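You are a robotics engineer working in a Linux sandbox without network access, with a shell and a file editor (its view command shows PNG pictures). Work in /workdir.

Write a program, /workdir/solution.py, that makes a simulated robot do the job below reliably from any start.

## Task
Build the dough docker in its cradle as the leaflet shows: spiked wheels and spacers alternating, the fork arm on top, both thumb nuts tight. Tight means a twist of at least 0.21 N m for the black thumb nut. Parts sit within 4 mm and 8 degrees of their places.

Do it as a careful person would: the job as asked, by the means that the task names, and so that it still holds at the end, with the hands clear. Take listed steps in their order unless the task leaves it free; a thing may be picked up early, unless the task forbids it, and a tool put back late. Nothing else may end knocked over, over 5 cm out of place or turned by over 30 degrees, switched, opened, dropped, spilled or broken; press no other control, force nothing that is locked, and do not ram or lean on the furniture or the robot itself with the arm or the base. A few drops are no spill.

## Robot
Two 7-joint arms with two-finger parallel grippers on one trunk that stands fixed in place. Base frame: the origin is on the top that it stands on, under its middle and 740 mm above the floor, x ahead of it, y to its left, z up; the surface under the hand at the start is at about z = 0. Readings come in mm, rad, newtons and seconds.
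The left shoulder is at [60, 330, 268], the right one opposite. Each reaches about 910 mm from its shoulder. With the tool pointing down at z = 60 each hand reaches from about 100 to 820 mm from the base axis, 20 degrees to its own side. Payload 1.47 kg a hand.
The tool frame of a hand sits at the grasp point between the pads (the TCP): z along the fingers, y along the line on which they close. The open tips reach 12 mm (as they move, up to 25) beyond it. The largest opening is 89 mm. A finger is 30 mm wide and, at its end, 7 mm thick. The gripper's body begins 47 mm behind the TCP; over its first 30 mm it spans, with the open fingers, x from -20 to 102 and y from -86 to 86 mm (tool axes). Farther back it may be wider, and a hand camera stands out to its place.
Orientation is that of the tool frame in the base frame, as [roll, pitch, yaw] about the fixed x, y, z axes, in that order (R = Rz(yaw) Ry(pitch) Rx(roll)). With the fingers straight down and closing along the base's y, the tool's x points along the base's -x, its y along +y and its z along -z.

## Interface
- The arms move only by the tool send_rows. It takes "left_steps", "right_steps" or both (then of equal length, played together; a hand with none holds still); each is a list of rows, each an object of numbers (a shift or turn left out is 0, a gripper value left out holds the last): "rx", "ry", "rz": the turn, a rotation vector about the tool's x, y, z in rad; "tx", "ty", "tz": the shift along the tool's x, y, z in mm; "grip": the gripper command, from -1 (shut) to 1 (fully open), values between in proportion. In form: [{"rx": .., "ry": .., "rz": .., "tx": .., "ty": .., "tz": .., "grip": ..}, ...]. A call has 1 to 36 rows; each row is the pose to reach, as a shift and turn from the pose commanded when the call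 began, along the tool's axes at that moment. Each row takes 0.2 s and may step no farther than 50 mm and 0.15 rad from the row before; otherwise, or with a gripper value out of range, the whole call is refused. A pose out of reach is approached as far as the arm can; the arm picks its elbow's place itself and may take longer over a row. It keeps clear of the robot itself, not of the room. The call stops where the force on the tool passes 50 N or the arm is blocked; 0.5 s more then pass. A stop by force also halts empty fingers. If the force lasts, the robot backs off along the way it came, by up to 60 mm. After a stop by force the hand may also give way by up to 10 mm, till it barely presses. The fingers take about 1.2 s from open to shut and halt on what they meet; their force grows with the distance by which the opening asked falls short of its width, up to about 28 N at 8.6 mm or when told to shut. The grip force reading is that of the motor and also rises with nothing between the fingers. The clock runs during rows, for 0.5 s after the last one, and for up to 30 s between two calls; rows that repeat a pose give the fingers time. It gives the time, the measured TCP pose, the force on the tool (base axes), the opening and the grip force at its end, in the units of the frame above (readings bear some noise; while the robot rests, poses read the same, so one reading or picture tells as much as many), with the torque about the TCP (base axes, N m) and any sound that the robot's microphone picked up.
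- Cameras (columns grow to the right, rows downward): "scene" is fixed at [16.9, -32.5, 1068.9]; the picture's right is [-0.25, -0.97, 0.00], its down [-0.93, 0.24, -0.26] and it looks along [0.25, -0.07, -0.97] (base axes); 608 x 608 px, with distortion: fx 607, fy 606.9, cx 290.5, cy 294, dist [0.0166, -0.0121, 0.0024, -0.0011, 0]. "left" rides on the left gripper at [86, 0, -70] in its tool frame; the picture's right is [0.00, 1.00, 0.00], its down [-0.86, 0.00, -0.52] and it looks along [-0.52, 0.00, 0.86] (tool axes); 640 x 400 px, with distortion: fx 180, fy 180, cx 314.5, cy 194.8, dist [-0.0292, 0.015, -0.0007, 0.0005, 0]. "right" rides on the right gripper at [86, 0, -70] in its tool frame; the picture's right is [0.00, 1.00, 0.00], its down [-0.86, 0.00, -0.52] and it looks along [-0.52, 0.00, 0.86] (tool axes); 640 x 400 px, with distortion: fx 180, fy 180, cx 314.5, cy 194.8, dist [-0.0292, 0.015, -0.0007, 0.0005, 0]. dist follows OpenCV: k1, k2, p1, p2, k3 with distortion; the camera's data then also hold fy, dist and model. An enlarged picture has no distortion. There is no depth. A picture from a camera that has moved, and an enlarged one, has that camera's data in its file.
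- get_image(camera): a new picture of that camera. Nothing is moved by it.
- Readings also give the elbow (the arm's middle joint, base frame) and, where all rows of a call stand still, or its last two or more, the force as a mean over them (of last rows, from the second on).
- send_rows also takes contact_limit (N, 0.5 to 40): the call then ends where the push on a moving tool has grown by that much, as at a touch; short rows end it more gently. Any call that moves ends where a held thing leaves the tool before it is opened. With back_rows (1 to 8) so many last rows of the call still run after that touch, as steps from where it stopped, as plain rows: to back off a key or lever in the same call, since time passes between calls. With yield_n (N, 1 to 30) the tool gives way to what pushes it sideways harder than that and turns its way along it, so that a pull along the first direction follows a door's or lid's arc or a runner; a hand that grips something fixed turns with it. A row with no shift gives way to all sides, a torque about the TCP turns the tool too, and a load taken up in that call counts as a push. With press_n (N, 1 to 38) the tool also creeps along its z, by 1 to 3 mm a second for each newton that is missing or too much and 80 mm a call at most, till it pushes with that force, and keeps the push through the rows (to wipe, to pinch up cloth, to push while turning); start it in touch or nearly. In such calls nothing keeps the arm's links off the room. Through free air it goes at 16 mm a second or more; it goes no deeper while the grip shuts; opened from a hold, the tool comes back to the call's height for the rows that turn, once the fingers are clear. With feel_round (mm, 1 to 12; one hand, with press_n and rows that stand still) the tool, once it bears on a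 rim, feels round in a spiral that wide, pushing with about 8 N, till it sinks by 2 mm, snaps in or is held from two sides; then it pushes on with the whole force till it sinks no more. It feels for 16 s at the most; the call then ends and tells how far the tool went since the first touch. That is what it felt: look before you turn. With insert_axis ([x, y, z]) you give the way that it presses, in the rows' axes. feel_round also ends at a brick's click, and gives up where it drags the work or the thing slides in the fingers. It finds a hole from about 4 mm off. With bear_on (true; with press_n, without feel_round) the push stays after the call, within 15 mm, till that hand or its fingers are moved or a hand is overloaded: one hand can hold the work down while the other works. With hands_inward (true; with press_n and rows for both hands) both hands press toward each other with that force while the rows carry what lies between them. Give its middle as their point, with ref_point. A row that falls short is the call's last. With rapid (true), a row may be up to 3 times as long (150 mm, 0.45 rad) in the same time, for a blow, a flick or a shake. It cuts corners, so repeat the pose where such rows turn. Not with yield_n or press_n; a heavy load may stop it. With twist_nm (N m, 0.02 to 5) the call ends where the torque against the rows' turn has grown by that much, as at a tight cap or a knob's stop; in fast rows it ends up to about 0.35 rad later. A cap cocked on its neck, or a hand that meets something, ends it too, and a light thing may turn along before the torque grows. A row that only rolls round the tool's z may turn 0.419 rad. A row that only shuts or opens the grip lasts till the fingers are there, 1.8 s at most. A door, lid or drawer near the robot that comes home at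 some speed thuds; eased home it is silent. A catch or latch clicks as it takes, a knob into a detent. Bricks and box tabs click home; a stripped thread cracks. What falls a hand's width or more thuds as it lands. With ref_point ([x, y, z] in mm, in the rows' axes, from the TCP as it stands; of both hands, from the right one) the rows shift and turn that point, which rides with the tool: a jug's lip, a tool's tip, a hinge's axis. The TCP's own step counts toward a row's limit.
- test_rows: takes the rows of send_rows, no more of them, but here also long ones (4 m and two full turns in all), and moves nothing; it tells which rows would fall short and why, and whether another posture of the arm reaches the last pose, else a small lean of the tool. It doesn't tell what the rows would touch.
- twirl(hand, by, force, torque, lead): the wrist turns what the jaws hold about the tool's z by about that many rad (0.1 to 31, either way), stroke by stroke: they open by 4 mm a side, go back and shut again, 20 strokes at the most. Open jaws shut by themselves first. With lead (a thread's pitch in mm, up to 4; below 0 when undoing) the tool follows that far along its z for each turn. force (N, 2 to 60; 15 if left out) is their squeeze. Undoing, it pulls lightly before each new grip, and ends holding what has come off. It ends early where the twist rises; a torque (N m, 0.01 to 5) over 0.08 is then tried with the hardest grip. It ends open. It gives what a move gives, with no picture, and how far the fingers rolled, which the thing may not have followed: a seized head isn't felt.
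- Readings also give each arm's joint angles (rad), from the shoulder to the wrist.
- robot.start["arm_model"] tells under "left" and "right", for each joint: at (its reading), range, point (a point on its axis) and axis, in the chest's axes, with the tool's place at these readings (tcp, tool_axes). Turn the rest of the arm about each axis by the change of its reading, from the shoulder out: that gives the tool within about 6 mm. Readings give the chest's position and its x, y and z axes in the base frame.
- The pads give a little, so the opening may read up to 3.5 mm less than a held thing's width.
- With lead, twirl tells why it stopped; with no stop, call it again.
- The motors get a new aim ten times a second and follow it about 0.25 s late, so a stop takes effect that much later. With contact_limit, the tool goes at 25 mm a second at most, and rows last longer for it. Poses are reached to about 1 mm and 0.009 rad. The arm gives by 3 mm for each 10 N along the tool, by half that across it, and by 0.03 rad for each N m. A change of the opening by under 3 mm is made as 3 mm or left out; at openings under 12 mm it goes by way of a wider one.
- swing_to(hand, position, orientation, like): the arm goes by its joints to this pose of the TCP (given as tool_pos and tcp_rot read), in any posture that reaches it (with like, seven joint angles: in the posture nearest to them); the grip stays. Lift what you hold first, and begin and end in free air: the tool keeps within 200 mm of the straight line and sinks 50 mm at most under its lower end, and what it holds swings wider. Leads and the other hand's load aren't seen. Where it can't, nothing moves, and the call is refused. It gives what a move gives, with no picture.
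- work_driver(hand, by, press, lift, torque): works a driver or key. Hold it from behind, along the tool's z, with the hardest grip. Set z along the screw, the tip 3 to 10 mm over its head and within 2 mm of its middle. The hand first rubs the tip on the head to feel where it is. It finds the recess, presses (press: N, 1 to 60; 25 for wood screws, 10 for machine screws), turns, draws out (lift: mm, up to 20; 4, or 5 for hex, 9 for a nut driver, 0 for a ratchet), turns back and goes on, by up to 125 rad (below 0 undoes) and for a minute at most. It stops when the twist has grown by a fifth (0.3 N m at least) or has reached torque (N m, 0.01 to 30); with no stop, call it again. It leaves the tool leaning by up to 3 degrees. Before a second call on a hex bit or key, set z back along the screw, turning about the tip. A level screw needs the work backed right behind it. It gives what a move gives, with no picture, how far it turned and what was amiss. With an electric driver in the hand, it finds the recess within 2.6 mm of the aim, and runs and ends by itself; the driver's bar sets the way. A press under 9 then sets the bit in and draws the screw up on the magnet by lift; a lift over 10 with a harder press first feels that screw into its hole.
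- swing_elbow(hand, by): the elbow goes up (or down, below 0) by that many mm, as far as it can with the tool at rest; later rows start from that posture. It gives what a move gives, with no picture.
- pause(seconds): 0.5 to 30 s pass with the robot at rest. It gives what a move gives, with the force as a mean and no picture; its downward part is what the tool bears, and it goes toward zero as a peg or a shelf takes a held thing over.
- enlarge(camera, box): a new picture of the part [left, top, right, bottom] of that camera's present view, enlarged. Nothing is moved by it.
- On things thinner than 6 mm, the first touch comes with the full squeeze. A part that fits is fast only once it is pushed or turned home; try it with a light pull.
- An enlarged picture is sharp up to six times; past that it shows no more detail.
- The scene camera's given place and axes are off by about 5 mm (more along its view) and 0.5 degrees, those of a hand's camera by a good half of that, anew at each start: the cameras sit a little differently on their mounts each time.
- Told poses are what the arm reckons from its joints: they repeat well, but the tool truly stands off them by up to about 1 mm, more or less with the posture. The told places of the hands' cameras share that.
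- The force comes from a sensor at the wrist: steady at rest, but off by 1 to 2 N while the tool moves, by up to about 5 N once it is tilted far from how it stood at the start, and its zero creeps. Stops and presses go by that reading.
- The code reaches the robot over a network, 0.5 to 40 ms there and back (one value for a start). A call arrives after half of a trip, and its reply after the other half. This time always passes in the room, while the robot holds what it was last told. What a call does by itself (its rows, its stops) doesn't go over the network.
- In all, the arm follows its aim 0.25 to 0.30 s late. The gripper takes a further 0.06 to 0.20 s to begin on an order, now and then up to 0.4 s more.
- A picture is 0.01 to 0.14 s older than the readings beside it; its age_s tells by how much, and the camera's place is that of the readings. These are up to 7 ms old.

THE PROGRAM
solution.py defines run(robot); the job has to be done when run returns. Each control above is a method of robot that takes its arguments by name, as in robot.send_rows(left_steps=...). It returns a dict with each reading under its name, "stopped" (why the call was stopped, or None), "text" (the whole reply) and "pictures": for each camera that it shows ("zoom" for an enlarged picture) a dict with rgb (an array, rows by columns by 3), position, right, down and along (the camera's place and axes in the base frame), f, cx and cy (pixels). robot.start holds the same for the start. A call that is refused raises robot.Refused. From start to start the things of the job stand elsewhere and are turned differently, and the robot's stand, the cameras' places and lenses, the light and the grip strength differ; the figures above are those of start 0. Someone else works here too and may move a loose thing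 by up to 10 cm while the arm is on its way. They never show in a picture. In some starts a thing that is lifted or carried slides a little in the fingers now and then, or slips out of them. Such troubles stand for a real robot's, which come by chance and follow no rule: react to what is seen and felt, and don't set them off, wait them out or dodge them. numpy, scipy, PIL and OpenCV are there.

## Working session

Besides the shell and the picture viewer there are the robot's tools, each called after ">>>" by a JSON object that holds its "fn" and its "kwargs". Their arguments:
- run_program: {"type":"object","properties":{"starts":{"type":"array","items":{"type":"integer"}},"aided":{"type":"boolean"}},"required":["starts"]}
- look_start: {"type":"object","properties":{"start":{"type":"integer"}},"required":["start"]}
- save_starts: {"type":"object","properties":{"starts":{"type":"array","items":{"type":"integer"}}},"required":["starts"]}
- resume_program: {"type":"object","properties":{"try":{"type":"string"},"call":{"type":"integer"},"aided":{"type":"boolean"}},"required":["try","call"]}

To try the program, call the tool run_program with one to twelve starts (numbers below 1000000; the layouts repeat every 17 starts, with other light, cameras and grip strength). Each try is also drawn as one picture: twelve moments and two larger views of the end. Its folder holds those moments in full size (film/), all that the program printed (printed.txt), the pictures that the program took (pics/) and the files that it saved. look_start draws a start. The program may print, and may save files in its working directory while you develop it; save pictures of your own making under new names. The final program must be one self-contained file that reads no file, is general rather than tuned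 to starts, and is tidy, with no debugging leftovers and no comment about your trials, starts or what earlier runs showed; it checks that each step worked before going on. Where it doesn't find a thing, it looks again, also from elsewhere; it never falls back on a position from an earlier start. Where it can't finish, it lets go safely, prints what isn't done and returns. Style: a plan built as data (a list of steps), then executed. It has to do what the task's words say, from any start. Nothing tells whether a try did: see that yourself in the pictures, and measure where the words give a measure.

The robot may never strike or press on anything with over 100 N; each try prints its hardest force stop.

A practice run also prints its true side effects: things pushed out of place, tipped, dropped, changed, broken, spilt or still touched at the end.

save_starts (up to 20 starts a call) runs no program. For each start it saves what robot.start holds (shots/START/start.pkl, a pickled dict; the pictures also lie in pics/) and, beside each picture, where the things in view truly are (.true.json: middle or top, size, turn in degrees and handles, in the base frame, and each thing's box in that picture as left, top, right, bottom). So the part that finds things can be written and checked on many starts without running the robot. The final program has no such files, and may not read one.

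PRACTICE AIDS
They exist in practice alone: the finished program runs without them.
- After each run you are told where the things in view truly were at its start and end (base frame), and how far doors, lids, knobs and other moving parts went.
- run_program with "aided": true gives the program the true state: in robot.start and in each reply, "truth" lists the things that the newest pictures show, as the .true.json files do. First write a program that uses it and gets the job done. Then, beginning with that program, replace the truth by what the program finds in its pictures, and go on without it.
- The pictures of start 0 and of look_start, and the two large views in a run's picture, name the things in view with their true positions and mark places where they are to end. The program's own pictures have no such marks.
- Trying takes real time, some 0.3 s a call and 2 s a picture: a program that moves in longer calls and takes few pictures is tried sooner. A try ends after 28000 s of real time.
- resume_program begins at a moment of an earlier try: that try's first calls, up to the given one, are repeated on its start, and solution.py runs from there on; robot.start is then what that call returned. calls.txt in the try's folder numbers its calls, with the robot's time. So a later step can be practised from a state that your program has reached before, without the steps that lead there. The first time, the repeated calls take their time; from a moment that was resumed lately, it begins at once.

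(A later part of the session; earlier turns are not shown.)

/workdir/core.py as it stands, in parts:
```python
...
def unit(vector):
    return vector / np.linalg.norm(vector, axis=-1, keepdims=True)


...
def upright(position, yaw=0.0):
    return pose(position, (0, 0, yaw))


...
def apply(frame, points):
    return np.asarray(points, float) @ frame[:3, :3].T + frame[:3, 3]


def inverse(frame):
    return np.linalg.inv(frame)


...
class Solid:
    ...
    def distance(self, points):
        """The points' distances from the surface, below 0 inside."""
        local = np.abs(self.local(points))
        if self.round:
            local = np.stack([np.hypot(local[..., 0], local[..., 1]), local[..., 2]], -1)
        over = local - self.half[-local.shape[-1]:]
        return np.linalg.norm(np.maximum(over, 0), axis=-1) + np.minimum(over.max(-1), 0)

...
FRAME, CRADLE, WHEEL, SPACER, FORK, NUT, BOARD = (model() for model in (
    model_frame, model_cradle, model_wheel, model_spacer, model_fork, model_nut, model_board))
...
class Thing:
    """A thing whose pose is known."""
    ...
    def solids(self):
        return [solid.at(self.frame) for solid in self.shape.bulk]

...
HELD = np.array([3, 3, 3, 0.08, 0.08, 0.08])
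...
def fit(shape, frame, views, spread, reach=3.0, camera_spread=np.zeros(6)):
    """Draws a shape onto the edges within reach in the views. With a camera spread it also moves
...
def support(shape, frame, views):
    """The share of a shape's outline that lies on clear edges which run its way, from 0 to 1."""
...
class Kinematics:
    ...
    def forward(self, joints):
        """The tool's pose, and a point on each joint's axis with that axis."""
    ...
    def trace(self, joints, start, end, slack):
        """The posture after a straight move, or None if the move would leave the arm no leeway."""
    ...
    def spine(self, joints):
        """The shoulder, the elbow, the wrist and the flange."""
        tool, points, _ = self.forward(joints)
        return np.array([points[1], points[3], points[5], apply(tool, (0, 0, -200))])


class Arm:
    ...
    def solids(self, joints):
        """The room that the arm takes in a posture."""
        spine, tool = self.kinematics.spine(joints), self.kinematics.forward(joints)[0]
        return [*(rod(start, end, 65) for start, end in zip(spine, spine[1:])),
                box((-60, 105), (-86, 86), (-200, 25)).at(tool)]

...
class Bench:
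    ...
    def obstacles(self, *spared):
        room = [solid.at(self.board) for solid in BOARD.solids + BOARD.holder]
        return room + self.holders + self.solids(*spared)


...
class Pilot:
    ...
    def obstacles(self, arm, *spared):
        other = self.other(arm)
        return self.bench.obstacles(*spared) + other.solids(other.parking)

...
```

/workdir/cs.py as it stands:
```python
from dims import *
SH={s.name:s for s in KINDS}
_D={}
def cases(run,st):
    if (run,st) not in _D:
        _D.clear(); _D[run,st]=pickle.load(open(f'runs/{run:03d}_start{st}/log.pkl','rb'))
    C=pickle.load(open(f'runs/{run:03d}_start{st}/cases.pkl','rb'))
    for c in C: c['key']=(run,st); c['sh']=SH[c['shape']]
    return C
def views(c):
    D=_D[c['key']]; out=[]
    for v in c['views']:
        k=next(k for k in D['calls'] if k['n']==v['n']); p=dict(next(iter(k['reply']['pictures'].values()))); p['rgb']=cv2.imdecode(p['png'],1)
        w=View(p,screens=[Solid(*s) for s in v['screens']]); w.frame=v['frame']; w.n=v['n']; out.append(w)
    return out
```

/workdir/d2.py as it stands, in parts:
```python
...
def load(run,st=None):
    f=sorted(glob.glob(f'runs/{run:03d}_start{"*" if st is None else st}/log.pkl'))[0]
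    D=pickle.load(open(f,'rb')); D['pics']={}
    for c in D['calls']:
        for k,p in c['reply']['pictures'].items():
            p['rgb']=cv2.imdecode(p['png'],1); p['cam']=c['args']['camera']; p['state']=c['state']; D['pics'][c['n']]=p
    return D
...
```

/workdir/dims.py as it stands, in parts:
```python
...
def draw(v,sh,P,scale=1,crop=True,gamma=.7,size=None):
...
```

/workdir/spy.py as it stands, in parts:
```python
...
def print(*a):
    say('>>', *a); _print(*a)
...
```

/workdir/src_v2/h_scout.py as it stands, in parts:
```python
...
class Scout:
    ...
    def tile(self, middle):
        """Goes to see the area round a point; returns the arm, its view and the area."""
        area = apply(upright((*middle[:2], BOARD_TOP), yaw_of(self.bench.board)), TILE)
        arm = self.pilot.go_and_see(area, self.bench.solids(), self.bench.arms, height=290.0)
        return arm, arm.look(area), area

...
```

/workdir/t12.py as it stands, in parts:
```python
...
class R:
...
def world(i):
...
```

```bash
cd /workdir && sleep 200; cat /tmp/bash_jobs.1000/708f55afbd4c/stdout | tail -3; for s in 33 24; do echo == $s; grep "^held\|^height\|^follow frame\|CALIB\|LEVEL" runs/022_start$s/trace.txt | awk '/^height/{h=h" "$2"/"$4$6$7"@"$9$10$11; next} {if(h){print "     ",h; h=""}; print}' | sed -e 's/follow frame/F/' -e 's/  */ /g' | cut -c1-150 | head -42; done
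```

```text
27 398 398 105
29 595 595 135
33 586 586 130
== 33
CALIBRATE right [0.9, 0.85] [ 350.16 -257.16 23. ] tilt 0.04 [4.15 2.23 2.16] [ 0.14 -0.3 0.14]
CALIBRATE left [0.88, 0.81] [ 350.71 -257.07 23. ] tilt 0.18 [3.24 0.65 1.28] [-0.04 -0.03 0.17]
LEVEL -4.245851977380255e-05 [-0. 0.69 -0.21 0.46 -0.49 0.74 -0.03 0.73 -0.61 0.75 -0.23 0.69 0.4 0.13 -0.43 -0.04 -0.73]
F 0.75 [ 470.4 -565.13 18.03] by [-0.31 -0.18 0.03] [ 0.09 -0. -0.05]
F 0.76 [ 470.25 -565.3 18.09] by [-0.15 -0.17 0.06] [-0.06 -0.06 0.01]
held 0.84 [-35.76 -0.21 81.49] by [ 0.43 -0.23 0.36] [0.1 0.09 0.21]
 0.46/0.0(0,0)@[0.110.2]
F 0.87 [ 405.4 -261.69 24.02] by [ 0.59 -0.56 -0.04] [ 0.01 -0.2 0.04]
F 0.84 [ 405.54 -261.46 23.81] by [ 0.14 0.23 -0.21] [ 0.15 -0.12 -0.18]
held 0.69 [-2.17 -0.12 18.3 ] by [-1.83 -0.19 1.22] [ 0.07 0.47 -0.03]
 126.22/80.3(0,0)@[0.44-0.01] 126.02/80.3(0,0)@[0.93-0.12] 125.92/80.3(0.7,0)@[1.020.09] 80.42/80.3(-0.7,0)@[-0.480.18]
F 0.86 [ 405.63 -261.45 23.8 ] by [ 0.09 0.01 -0.02] [-0.12 0.1 0.05]
F 0.87 [ 405.54 -261.36 23.93] by [-0.09 0.09 0.13] [ 0.07 -0.01 -0.03]
held 0.9 [ 0.05 -0.19 21.8 ] by [-0.12 -0.02 0.28] [ 0.1 -0.02 -0.03]
 67.47/67.3(0,0)@[-0.380.44]
F 0.87 [ 405.74 -261.74 23.89] by [ 0.19 -0.38 -0.04] [-0.09 0.02 0.05]
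F 0.79 [ 405.51 -261.58 23.55] by [-0.23 0.16 -0.33] [-0.01 -0.06 -0.12]
held 0.71 [-1.94 -0.5 17.86] by [-1.49 -0.45 0.79] [-0.03 -0.06 0.02]
 106.72/61.7(0,0)@[0.12-0. 106.32/61.7(0,0)@[-0.06-0.27] 107.21/61.7(0.7,0)@[0.990.21] 61.42/61.7(-0.7,0)@[-0.63-0.07]
F 0.86 [ 405.55 -261.32 23.64] by [0.04 0.27 0.09] [-0. 0.08 0.1 ]
F 0.87 [ 405.56 -261.33 23.88] by [ 0. -0.01 0.24] [ 0.04 0.01 -0.04]
held 0.9 [-1.39 -0.38 23.56] by [-1. -0.2 1.43] [ 0.35 -0.69 -0. ]
 96.16/46.5(0,0)@[0.46-0.05] 95.76/46.5(0,0)@[0.45-0.19] 96.56/46.5(0.7,0)@[1.260.1] 46.66/46.5(-0.7,0)@[-0.740.2]
F 0.86 [ 405.64 -261.33 23.86] by [ 0.08 -0.01 -0.02] [-0. -0. 0.06]
F 0.85 [ 405.56 -261.28 23.82] by [-0.08 0.05 -0.04] [ 0.03 0.01 -0.06]
held 0.71 [-1.38 -0.28 17.82] by [-0.87 0.02 0.9 ] [ 0.01 0.03 -0.03]
 87.26/42.8(0,0)@[0.060.54] 87.16/42.8(0,0)@[0.060.54] 87.76/42.8(0.7,0)@[1.570.02] 42.36/42.8(-0.7,0)@[-0.280.24]
F 0.85 [ 405.56 -261.43 23.84] by [-0. -0.14 0.03] [-0.04 0.01 0.02]
F 0.86 [ 405.61 -261.4 23.87] by [0.05 0.02 0.03] [ 0.03 -0.02 -0.05]
held 0.87 [-1.55 -0.15 22.85] by [-1.27 -0.27 1.09] [ 0.1 -0.91 -0. ]
 77.47/28.2(0,0)@[0.330.16] 77.57/28.2(0,0)@[0.620.28] 77.67/28.2(0.7,0)@[0.71-0.07] 76.37/28.2(-0.7,0)@[-0.330.22]
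F 0.86 [ 405.67 -261.43 24.04] by [ 0.06 -0.03 0.17] [0.02 0.03 0.04]
held 0.87 [-1.54 0. 22.39] by [ 0.01 0.16 -0.45] [-0.24 -0.39 0.04]
 76.81/28.7(0,0)@[0.11-0.11] 76.31/28.7(0,0.7)@[-0.380.56] 76.61/28.7(0,-0.7)@[0.17-0.33] 77.41/28.7(1.4,0)@[0.92-0.18] 29.01/28.7(-1.4,0)@[-1.27-0.25
F 0.86 [ 405.71 -261.44 23.98] by [ 0.05 -0.01 -0.06] [-0.08 0.03 -0.08]
F 0.83 [ 405.8 -261.47 24.11] by [ 0.09 -0.03 0.13] [ 0.03 -0.04 -0.03]
held 0.69 [-1.57 0.29 17.82] by [-1.08 0.7 0.93] [-0.22 -0.4 -0.21]
 67.65/23.8(0,0)@[-0.60.55] 67.75/23.8(0,0)@[-0.1-0.2] 68.24/23.8(0.7,0)@[1.190.47] 67.85/23.8(-0.7,0)@[-0.070.08]
F 0.78 [ 405.84 -261.41 23.78] by [ 0.04 0.06 -0.33] [-0.07 -0.12 -0.04]
held 0.74 [-0.46 -0.45 17.19] by [ 1.11 -0.74 -0.64] [-0.11 0.69 0.11]
 68.7/24.4(0,0)@[0.720.25] 69.2/24.4(0,0.7)@[0.541.12] 69.0/24.4(0,-0.7)@[0.990.08] 69.6/24.4(1.4,0)@[2.190.41] 24.3/24.4(-1.4,0)@[-0.40.33]
F 0.85 [ 405.86 -261.69 23.81] by [ 0.02 -0.27 0.03] [0.03 0.1 0.12]
== 24
CALIBRATE right [0.89, 0.82] [ 386.37 -231.8 23. ] tilt 0.11 [ 0.87 -0.72 3.98] [-0.24 0. 0.02]
CALIBRATE left [0.89, 0.83] [ 386.82 -232.01 23. ] tilt 0.12 [-0.8 -1.12 2.41] [-0.39 0.09 -0. ]
LEVEL -0.004981951551577879 [-0. -0.01 -0.48 0.52 -0.58 0.19 -0.58 0.51 -0.26 0.35 0.4 0.84 0.17 -0.04 -0.12 -0.74 -1.29]
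F 0.74 [ 470.34 -464.77 18.1 ] by [0.1 0.35 0.1 ] [ 0.15 -0.03 0.01]
F 0.74 [ 470.46 -464.66 18.24] by [0.12 0.11 0.14] [ 0.01 0.11 -0.03]
held 0.84 [-35.74 -0.54 81.1 ] by [ 0.47 -0.47 -0.03] [ 0.45 -0.2 0.28]
 0.35/0.0(0,0)@[0.260.05]
F 0.82 [ 439.38 -213.9 23.71] by [ 1.06 -0.5 -0.15] [ 0.11 -0.09 -0.02]
F 0.83 [ 439.28 -213.91 23.83] by [-0.11 -0.01 0.12] [-0.02 -0.01 0.03]
held 0.74 [ 0.29 0.59 16.39] by [ 0.72 0.89 -0.87] [ 0.24 0.1 -0.11]
 125.39/82.2(0,0)@[0.66-0.18] 125.59/82.2(0,0)@[0.53-0.2 81.69/82.2(0.7,0)@[0.60.11]
F 0.8 [ 438.75 -214.11 23.71] by [-0.53 -0.2 -0.11] [0.03 0.19 0.17]
F 0.83 [ 438.84 -214.01 23.17] by [ 0.09 0.1 -0.54] [ 0.12 -0.02 -0.09]
held 0.82 [-0.04 0.99 22.41] by [0.11 1.36 0.3 ] [ 0.1 -0.5 -0.03]
 114.96/66.7(0,0)@[0.27-0.23] 114.86/66.7(0,0)@[-0.07-0.1] 115.57/66.7(0.7,0)@[1.32-0.39] 66.36/66.7(-0.7,0)@[-0.540.16]
F 0.82 [ 438.91 -214.07 23.17] by [ 0.07 -0.06 -0. ] [-0.1 0.05 0. ]
F 0.83 [ 439.27 -213.9 23.17] by [0.36 0.18 0. ] [-0.04 -0.11 -0.04]
held 0.71 [ 0.45 0.62 16.73] by [ 0.07 0.55 -0.23] [-0.52 -0.37 -0.26]
 63.42/62.9(0,0)@[-0.-0.28]
F 0.82 [ 439.2 -214.39 23.16] by [-0.07 -0.49 -0.01] [-0.03 0.12 -0.06]
F 0.81 [ 439.44 -214.33 23.48] by [0.24 0.05 0.31] [-0.11 -0.12 -0.06]
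held 0.83 [-1.14 0.65 22.45] by [-1.08 0.76 0.73] [ 0.38 -1.63 0.01]
 96.18/47.6(0,0)@[-0.340.03] 95.98/47.6(0,0)@[-0.230.08] 96.58/47.6(0.7,0)@[0.870.21] 46.98/47.6(-0.7,0)@[-0.97-0.14]
F 0.83 [ 438.82 -214. 23.39] by [-0.62 0.34 -0.08] [0.18 0.15 0.23]
F 0.83 [ 439.02 -213.87 23.21] by [ 0.2 0.13 -0.19] [ 0.04 -0.04 -0.12]
held 0.72 [ 0.5 0.74 16.62] by [ 0.5 1.04 -0.34] [-0.01 0.05 -0.03]
 43.85/44.0(0,0)@[-0.010.28]
F 0.83 [ 438.98 -213.53 23.26] by [-0.04 0.34 0.06] [-0.05 0.01 0.11]
F 0.81 [ 438.79 -213.55 23.25] by [-0.19 -0.02 -0.01] [ 0.13 -0.01 0.06]
held 0.84 [-0.33 0.61 21.84] by [-0.08 0.11 -0.03] [ 0.06 -0.64 -0. ]
 29.68/29.3(0,0)@[-0.49-0.1]
F 0.83 [ 439.12 -214.03 23.24] by [ 0.33 -0.48 -0.02] [-0.16 0.08 -0.06]
F 0.82 [ 439.03 -214.11 23.36] by [-0.1 -0.08 0.12] [ 0.06 -0.02 -0.07]
held 0.74 [ 0.45 0.94 16.29] by [ 0.85 1.24 -0.41] [ 0.26 0.1 -0.27]
 68.66/25.3(0,0)@[0.59-0.26] 68.86/25.3(0,0)@[0.59-0.49] 68.16/25.3(0.7,0)@[0.45-0.08] 25.46/25.3(-0.7,0)@[-0.36-0.25]
F 0.82 [ 439.05 -213.8 23.36] by [ 0.03 0.32 -0. ] [-0.04 0.04 -0.02]
F 0.83 [ 439.14 -213.76 23.35] by [ 0.08 0.03 -0.01] [ 0.05 -0.09 -0.02]
held 0.84 [-0.96 0.72 21.76] by [-0.7 0.25 0.37] [ 0.35 -1.01 0.02]
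 58.25/10.3(0,0)@[0.35-0.2 58.45/10.3(0,0)@[0.72-0.6 58.05/10.3(0.7,0)@[1.07-0.55] 57.45/10.3(-0.7,0)@[-0.410.06]
F 0.84 [ 439.29 -213.67 23.39] by [0.15 0.1 0.04] [ 0. -0.05 -0.04]
held 0.84 [-0.39 0.4 21.27] by [ 0.57 -0.32 -0.49] [-0.15 -0.07 0.02]
 57.58/10.8(0,0)@[-0.12-0.06] 11.18/10.8(0,0.7)@[0.10.43]
```

```bash
cd /workdir && cat > t20.py <<'EOF'
from cs import *
out=[]
for st in (17,18,23,24,26,27,29,33):
    taps=[]
    for l in open(f'runs/022_start{st}/trace.txt'):
        if l.startswith('held'): taps.append([])
        m=re.match(r'height ([-\d.]+) of ([-\d.]+) ([-\d.]+) .* at \[(.*)\]',l)
        if m: taps[-1].append((float(m[1])<float(m[2])+float(m[3])+2.5,np.array(m[4].split(),float)))
    C=[c for c in cases(22,st) if c['who']=='sight']; assert len(C)==len(taps)
    prior=None
    for c,t in zip(C,taps):
        v=views(c)[0]; T=c['tool']; sh=c['sh']
        if prior is None: prior=c['load']
        if not t or t[-1][0] or (len(t)==7): p0=prior; prior=None
        else: p0=prior
        g=T@p0; los=unit(g[:3,3]-v.eye); lt=T[:3,:3].T@los; perp=np.array([lt[2],0,-lt[0]])
        res={'old':(c['score'],c['frame'])}
        for name,sp in (('free',HELD),('z',np.array([3,3,.1,.03,.03,.08])),('iso',np.array([.15,3,.15,.03,.03,.08]))):
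            if sh is FRAME and name!='free': res[name]=res['free']; continue
            f=fit(sh,g,[v],sp,reach=2.0)[0]; res[name]=(support(sh,f,[v]),f)
        L={k:(inverse(T)@f)[:3,3] for k,(s,f) in res.items()}; L['prior']=p0[:3,3]
        out.append(dict(st=st,n=c['n'],shape=sh.name,taps=t,L=L,S={k:s for k,(s,f) in res.items()},lt=lt,perp=perp))
pickle.dump(out,open('v/sights.pkl','wb'))
for o in out:
    L=o['L']; d=L['free']-L['prior']
    if abs(d@o['perp'])>1.2 or abs(o['S']['old']-o['S']['free'])>.04 or o['S']['free']-o['S']['z']>.08: print(o['st'],o['n'],o['shape'],{k:round(s,2) for k,s in o['S'].items()},'los %.1f perp %.1f'%(d@o['lt'],d@o['perp']),L['old']-L['prior'])
for k in ('old','free','z','iso','prior'):
    X=[(ok,(at+(o['L'][k]-o['L']['old'])[:2])) for o in out if o['shape'] in('spacer','spiked wheel') for ok,at in o['taps']]
    ok=np.array([x[1] for x in X if x[0]]); no=np.array([x[1] for x in X if not x[0]])
    print(k,'ok',len(ok),ok.mean(0),ok.std(0),'fail',len(no),'hist ok',np.histogram(ok[:,0],np.arange(-2.5,2.6,.5))[0],'fail',np.histogram(no[:,0],np.arange(-2.5,2.6,.5))[0])
EOF
python3 t20.py
```

```text
17 133 frame {'old': 0.83, 'free': 0.83, 'z': 0.83, 'iso': 0.83} los 0.8 perp -1.3 [-1.72 -0.54  0.19]
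17 143 frame {'old': 0.79, 'free': 0.46, 'z': 0.46, 'iso': 0.46} los -1.6 perp -0.2 [ 1.27 -0.51  1.88]
17 185 spacer {'old': 0.67, 'free': 0.84, 'z': 0.84, 'iso': 0.84} los 0.5 perp 0.3 [-4.26 -0.38  7.71]
17 195 spacer {'old': 0.65, 'free': 0.79, 'z': 0.78, 'iso': 0.78} los 1.2 perp -0.1 [-7.66 -0.57 12.02]
17 207 spacer {'old': 0.68, 'free': 0.78, 'z': 0.82, 'iso': 0.82} los -3.5 perp -0.5 [-5.16 -0.39  8.69]
17 475 spacer {'old': 0.6, 'free': 0.82, 'z': 0.82, 'iso': 0.8} los 0.1 perp -0.3 [-4.73 -0.41  7.39]
17 485 spacer {'old': 0.65, 'free': 0.79, 'z': 0.78, 'iso': 0.76} los 0.7 perp -0.3 [-6.   -0.36  8.92]
17 497 spacer {'old': 0.65, 'free': 0.82, 'z': 0.82, 'iso': 0.69} los 0.3 perp -0.2 [-7.51 -0.84 11.72]
18 141 frame {'old': 0.8, 'free': 0.57, 'z': 0.57, 'iso': 0.57} los 1.5 perp 1.0 [-4.65  1.77 -0.  ]
23 251 spacer {'old': 0.88, 'free': 0.87, 'z': 0.86, 'iso': 0.37} los -1.0 perp -1.5 [-0.93  1.23 -1.17]
23 496 spiked wheel {'old': 0.82, 'free': 0.82, 'z': 0.76, 'iso': 0.4} los -1.5 perp -1.8 [-0.27  0.24 -2.21]
27 139 frame {'old': 0.92, 'free': 0.92, 'z': 0.92, 'iso': 0.92} los 1.0 perp -1.3 [-1.8  -0.74  0.44]
27 160 spiked wheel {'old': 0.8, 'free': 0.8, 'z': 0.76, 'iso': 0.44} los -1.9 perp -1.8 [-0.41 -0.1  -2.15]
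old ok 88 [-0.24  0.15] [0.42 0.29] fail 143 hist ok [ 0  0  4 20 37 24  3  0  0  0] fail [ 1  1  5  5 36 47 22 17  6  2]
free ok 88 [0.21 0.16] [0.48 0.29] fail 143 hist ok [ 0  0  0  4 25 35 20  3  1  0] fail [ 0  0  0  0  0 26 44 14 12 11]
z ok 88 [0.13 0.16] [0.83 0.29] fail 143 hist ok [ 1  1  3 12 21 19 20  8  1  1] fail [ 0  0  0  1  9 12 34 20 19  8]
iso ok 88 [0.17 0.09] [0.75 0.35] fail 143 hist ok [ 0  1  4 11 22 19 19  8  4  0] fail [ 0  0  0  6  3 10 28 30 15 11]
prior ok 88 [ 0.3  -0.18] [0.77 0.59] fail 143 hist ok [ 0  1  1 12 19 22 22  2  6  3] fail [ 0  0  0  0  8 11 30 23 13 12]
```

```bash
cd /workdir && cat > t19.py <<'EOF'
from cs import *
ims=[]
for st,k in ((33,1),(29,2)):
  for name in ('spacer','spiked wheel'):
    c=[c for c in cases(22,st) if c['who']=='sight' and c['shape']==name][k]
    v=views(c)[0]; f=fit(c['sh'],c['tool']@c['load'],[v],HELD,reach=2.)[0]
    ims+=[draw(v,c['sh'],f,size=(760,520),gamma=.6 if name=='spacer' else 1)]
tile(ims,'v/a.png',2)
EOF
python3 t19.py
```

```text
(no output)
```

View /workdir/v/a.png

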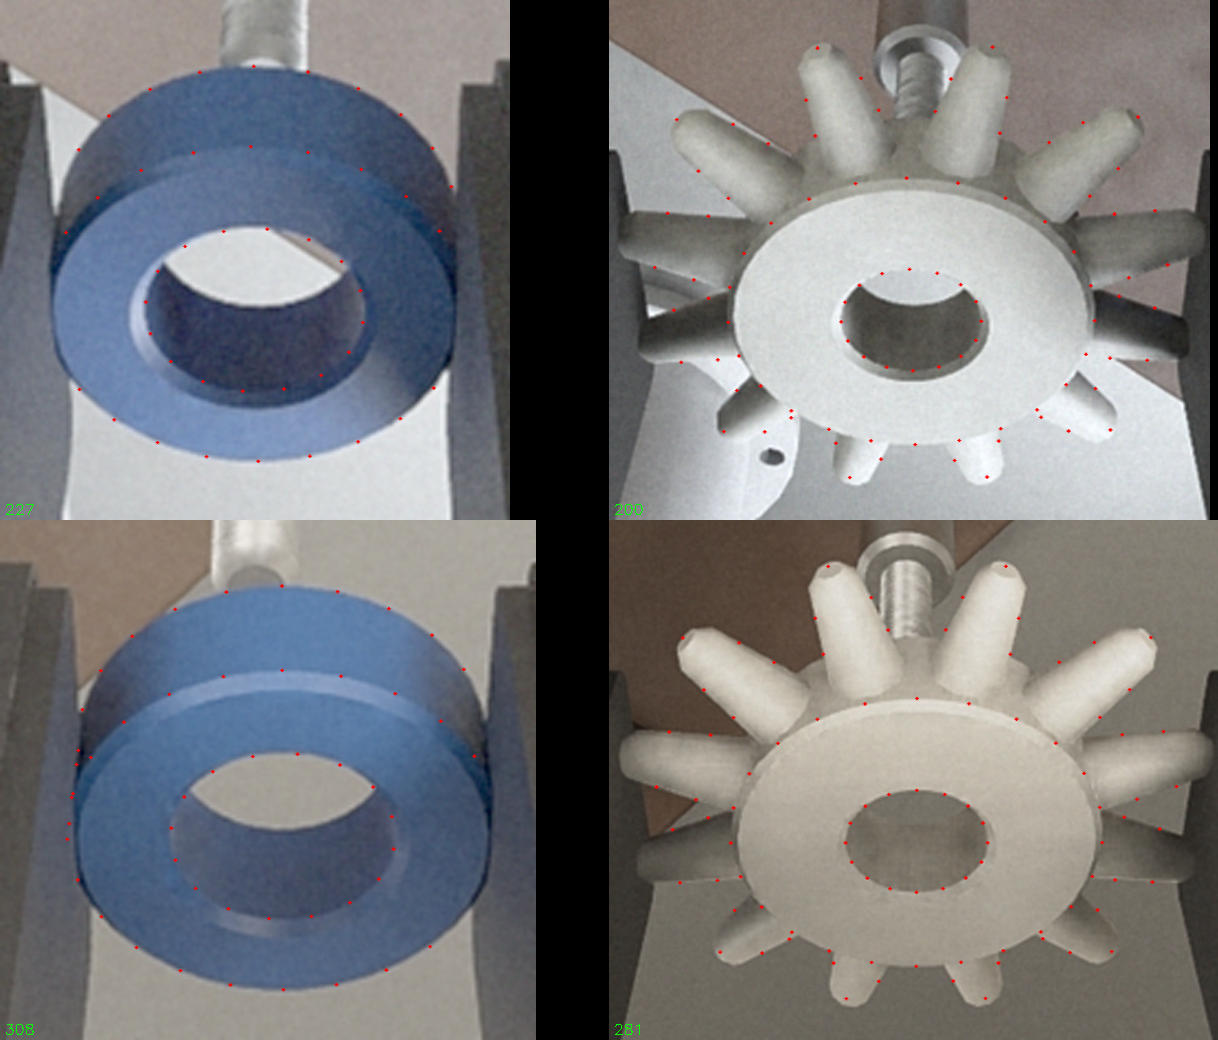

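```bash
cd /workdir && cat > t21.py <<'EOF'
from t12 import *
D=load(22,23); bench,pilot,f=world(23%17); R,L=bench.arms
R.readings.update(D['calls'][-1]['state']); print(R.joints,R.parking,L.joints,L.parking,bench.board[:3,3])
bench.things=[Thing(FRAME,upright((356.5,-267,23),math.radians(100)))]
obst=bench.obstacles()+L.solids(L.joints)
for j in np.linspace(R.joints,R.parking,8):
    T=R.kinematics.forward(j)[0]; P=apply(T,R.cloud); e,w,fl=R.kinematics.spine(j)[1:]; S=np.vstack([np.linspace(e,w,9),np.linspace(w,fl,3)])
    print(j,T[:3,3].round(),round(P[:,2].min()),min((round(s.distance(P).min()),i) for i,s in enumerate(obst)),min((round(s.distance(S).min()),i) for i,s in enumerate(obst)))
EOF
python3 t21.py; grep -m3 "CHECK frame\|follow frame" runs/022_start23/trace.txt; grep "swing r" runs/022_start23/trace.txt | grep " 38[0-9]\.[0-9]\]" | head -2 | cut -c1-80
```

```text
[-1.29 -1.31  0.86  2.44  0.86  1.78  1.29] [-0.7  -0.85  0.    2.25  0.    1.74  0.  ] [-0.48 -0.85 -0.01  2.25 -0.    1.74  0.01] [-0.5  -0.85  0.    2.25  0.    1.74  0.  ] [ 305. -272.   14.]
[-1.29 -1.31  0.86  2.44  0.86  1.78  1.29] [ 352. -290.  251.] 227 (51, 48) (0, 32)
[-1.21 -1.25  0.74  2.42  0.73  1.78  1.11] [ 335. -296.  288.] 264 (88, 48) (9, 32)
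[-1.12 -1.18  0.61  2.39  0.61  1.77  0.92] [ 317. -310.  321.] 296 (122, 48) (30, 32)
[-1.04 -1.11  0.49  2.36  0.49  1.77  0.74] [ 298. -331.  348.] 322 (119, 35) (56, 32)
[-0.95 -1.05  0.37  2.33  0.37  1.76  0.55] [ 279. -359.  368.] 342 (116, 35) (84, 32)
[-0.87 -0.98  0.25  2.31  0.24  1.75  0.37] [ 260. -392.  382.] 356 (126, 35) (112, 32)
[-0.78 -0.92  0.12  2.28  0.12  1.75  0.18] [ 242. -429.  388.] 364 (132, 35) (139, 32)
[-0.7  -0.85  0.    2.25  0.    1.74  0.  ] [ 225. -469.  389.] 365 (149, 35) (166, 32)
follow frame 0.78 [ 420.72 -564.87   18.  ] by [ 0.43  0.6  -0.  ] [ 0.07  0.1  -0.01]
follow frame 0.78 [ 420.71 -564.86   17.91] by [-0.01  0.01 -0.09] [-0.    0.04 -0.01]
CHECK frame in the cradle 0.75 [-0.88 -1.    1.08] [-0.1   0.37  0.02]
#33 73s swing r  [224.4, -468.8, 388.6] F [0.3, 0.4, -0.1] M [-0.05, 0.04, 0.0] 
#135 244s swing r  [224.1, -468.9, 388.7] F [0.6, 0.7, -0.3] M [-0.09, 0.09, -0.
```

```bash
cd /workdir && cat > t17.py <<'EOF'
from dims import *
for run,st in ((22,23),(22,24),(22,29),(22,33),(19,2)):
    D=load(run,st); print('==',st)
    for a,c in zip(D['calls'],D['calls'][1:]):
        if c['call']=='twirl':
            h=c['args']['hand']; s0,s=a['state'],c['state']
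            print(c['n'],h[0],np.array(s0[h+'_joint angles']),np.array(s0[h+'_elbow']).round(),'->',np.array(s[h+'_joint angles']),np.array(s[h+'_elbow']).round(),s['fingers rolled'],s['strokes'],s0.get(h+" joints allow a turn about the tool's z of"))
print(D['start']['pictures']['scene']['position'])
EOF
python3 t17.py
```

```text
== 23
544 r [-0.06 -0.66 -0.01  2.69 -0.01  1.11 -0.62] [ -78. -322.  532.] -> [-0.78 -0.81  0.61  2.67  0.46  1.22  1.4 ] [ -49. -181.  502.] 14.992 6 [4.887, -3.665]
547 r [-0.78 -0.81  0.62  2.67  0.46  1.21  1.4 ] [ -48. -181.  502.] -> [-0.67 -0.76  0.53  2.68  0.38  1.18  0.78] [ -57. -204.  511.] 14.992 7 [2.443, -6.109]
550 r [-0.67 -0.75  0.53  2.68  0.39  1.17  0.77] [ -55. -206.  513.] -> [-0.84 -0.85  0.68  2.68  0.52  1.23  1.63] [ -45. -165.  492.] 7.767 5 [3.142, -5.411]
593 r [ 0.13 -0.59 -0.    2.65 -0.    1.08 -0.43] [ -60. -346.  540.] -> [-1.25 -1.35  0.97  2.56  0.95  1.7   1.11] [ 14. -51. 360.] 14.992 6 [4.712, -3.84]
596 r [-1.26 -1.35  0.98  2.55  0.95  1.7   1.11] [ 15. -51. 360.] -> [-0.58 -0.73  0.64  2.64  0.44  1.17  0.92] [ -62. -214.  514.] 14.992 7 [2.269, -6.283]
599 r [-0.58 -0.73  0.63  2.64  0.44  1.17  0.92] [ -61. -214.  514.] -> [-1.26 -1.37  0.98  2.56  0.97  1.71  1.28] [ 15. -49. 355.] 8.046 5 [2.967, -5.585]
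== 24
514 r [ 0.26 -0.53  0.02  2.6   0.02  1.06  0.71] [ -38. -355.  548.] -> [-0.74 -0.84  0.87  2.56  0.65  1.28  2.59] [ -58. -167.  488.] 14.992 6 [3.491, -4.887]
517 r [-0.74 -0.84  0.87  2.56  0.65  1.28  2.59] [ -57. -168.  488.] -> [-0.45 -0.66  0.66  2.59  0.43  1.15  2.09] [ -57. -237.  525.] 14.992 6 [0.873, -6.283]
520 r [-0.45 -0.66  0.66  2.59  0.43  1.14  2.09] [ -58. -237.  525.] -> [-0.02 -0.54  0.28  2.61  0.16  1.06  0.1 ] [ -47. -313.  545.] 7.976 5 [1.571, -6.283]
564 l [ 0.99  0.7   0.02  1.11 -0.01  1.32  0.57] [186. 138. 457.] -> [ 0.71  0.78  0.51  1.08 -0.36  1.39 -1.71] [223. 155. 445.] 14.992 6 [3.84, -2.618]
567 l [ 0.69  0.76  0.52  1.11 -0.35  1.36 -1.72] [224. 159. 448.] -> [ 0.76  0.76  0.41  1.08 -0.28  1.37 -1.04] [217. 152. 448.] 14.992 6 [1.396, -5.061]
570 l [ 0.75  0.74  0.41  1.12 -0.28  1.33 -1.04] [216. 155. 451.] -> [ 0.86  0.7   0.21  1.15 -0.13  1.3   0.12] [200. 149. 459.] 8.081 6 [2.094, -4.363]
== 29
585 r [ 0.41 -0.35 -0.    2.47 -0.    1.02 -1.89] [  14. -350.  561.] -> [-0.04 -0.37  0.42  2.47  0.17  1.03  0.41] [  -1. -306.  558.] 14.992 6 [5.76, -1.222]
588 r [-0.04 -0.37  0.42  2.46  0.17  1.04  0.41] [   0. -306.  559.] -> [-0.42 -0.45  0.75  2.45  0.36  1.08  2.68] [ -11. -259.  548.] 14.992 6 [3.316, -3.665]
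591 r [-0.41 -0.47  0.75  2.46  0.36  1.07  2.68] [ -16. -257.  546.] -> [-0.03 -0.36  0.41  2.47  0.17  1.03  0.53] [   1. -307.  559.] 7.714 5 [0.873, -6.109]
== 33
567 r [ 0.28 -0.69  0.    2.71 -0.    1.12 -0.42] [ -80. -371.  528.] -> [-0.21 -0.78  0.45  2.71  0.33  1.16  1.72] [-104. -271.  509.] 14.992 6 [4.189, -3.84]
570 r [-0.22 -0.76  0.44  2.7   0.33  1.17  1.72] [-100. -272.  513.] -> [-0.04 -0.72  0.29  2.72  0.22  1.13  1.11] [ -95. -309.  521.] 14.992 6 [1.745, -6.283]
573 r [-0.04 -0.72  0.29  2.72  0.21  1.13  1.11] [ -95. -308.  521.] -> [-0.24 -0.78  0.48  2.72  0.36  1.16  1.9 ] [-102. -265.  509.] 7.487 5 [2.443, -5.585]
== 2
521 r [ 0.82 -0.14 -0.06  2.28 -0.02  1.01  1.96] [  69. -325.  566.] -> [ 0.44 -0.14  0.32  2.27  0.03  1.01  1.23] [  61. -311.  565.] 14.992 6 [1.047, -5.061]
524 r [ 0.44 -0.15  0.31  2.28  0.05  1.    1.2 ] [  59. -313.  565.] -> [ 0.39 -0.15  0.36  2.29  0.05  0.99  0.5 ] [  58. -311.  565.] 14.992 7 [1.92, -4.189]
527 r [ 0.39 -0.15  0.36  2.29  0.05  0.99  0.5 ] [  58. -311.  565.] -> [ 0.28 -0.14  0.47  2.28  0.06  1.    1.67] [  58. -306.  565.] 7.697 5 [2.618, -3.491]
551 r [ 0.78 -0.33 -0.09  2.45 -0.03  1.02  1.9 ] [  30. -366.  562.] -> [ 0.38 -0.35  0.3   2.46  0.11  1.01  1.09] [   5. -335.  561.] 14.992 6 [1.222, -5.76]
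554 r [ 0.38 -0.35  0.29  2.46  0.12  1.01  1.08] [   6. -335.  561.] -> [ 0.27 -0.36  0.39  2.47  0.17  1.01  0.34] [  -2. -327.  559.] 14.992 7 [2.618, -4.363]
557 r [ 0.27 -0.36  0.4   2.46  0.16  1.01  0.36] [   0. -326.  560.] -> [ 0.15 -0.37  0.51  2.46  0.21  1.02  1.13] [  -7. -314.  558.] 7.941 5 [3.316, -3.665]
[ -37.6   36.3 1065.7]
```

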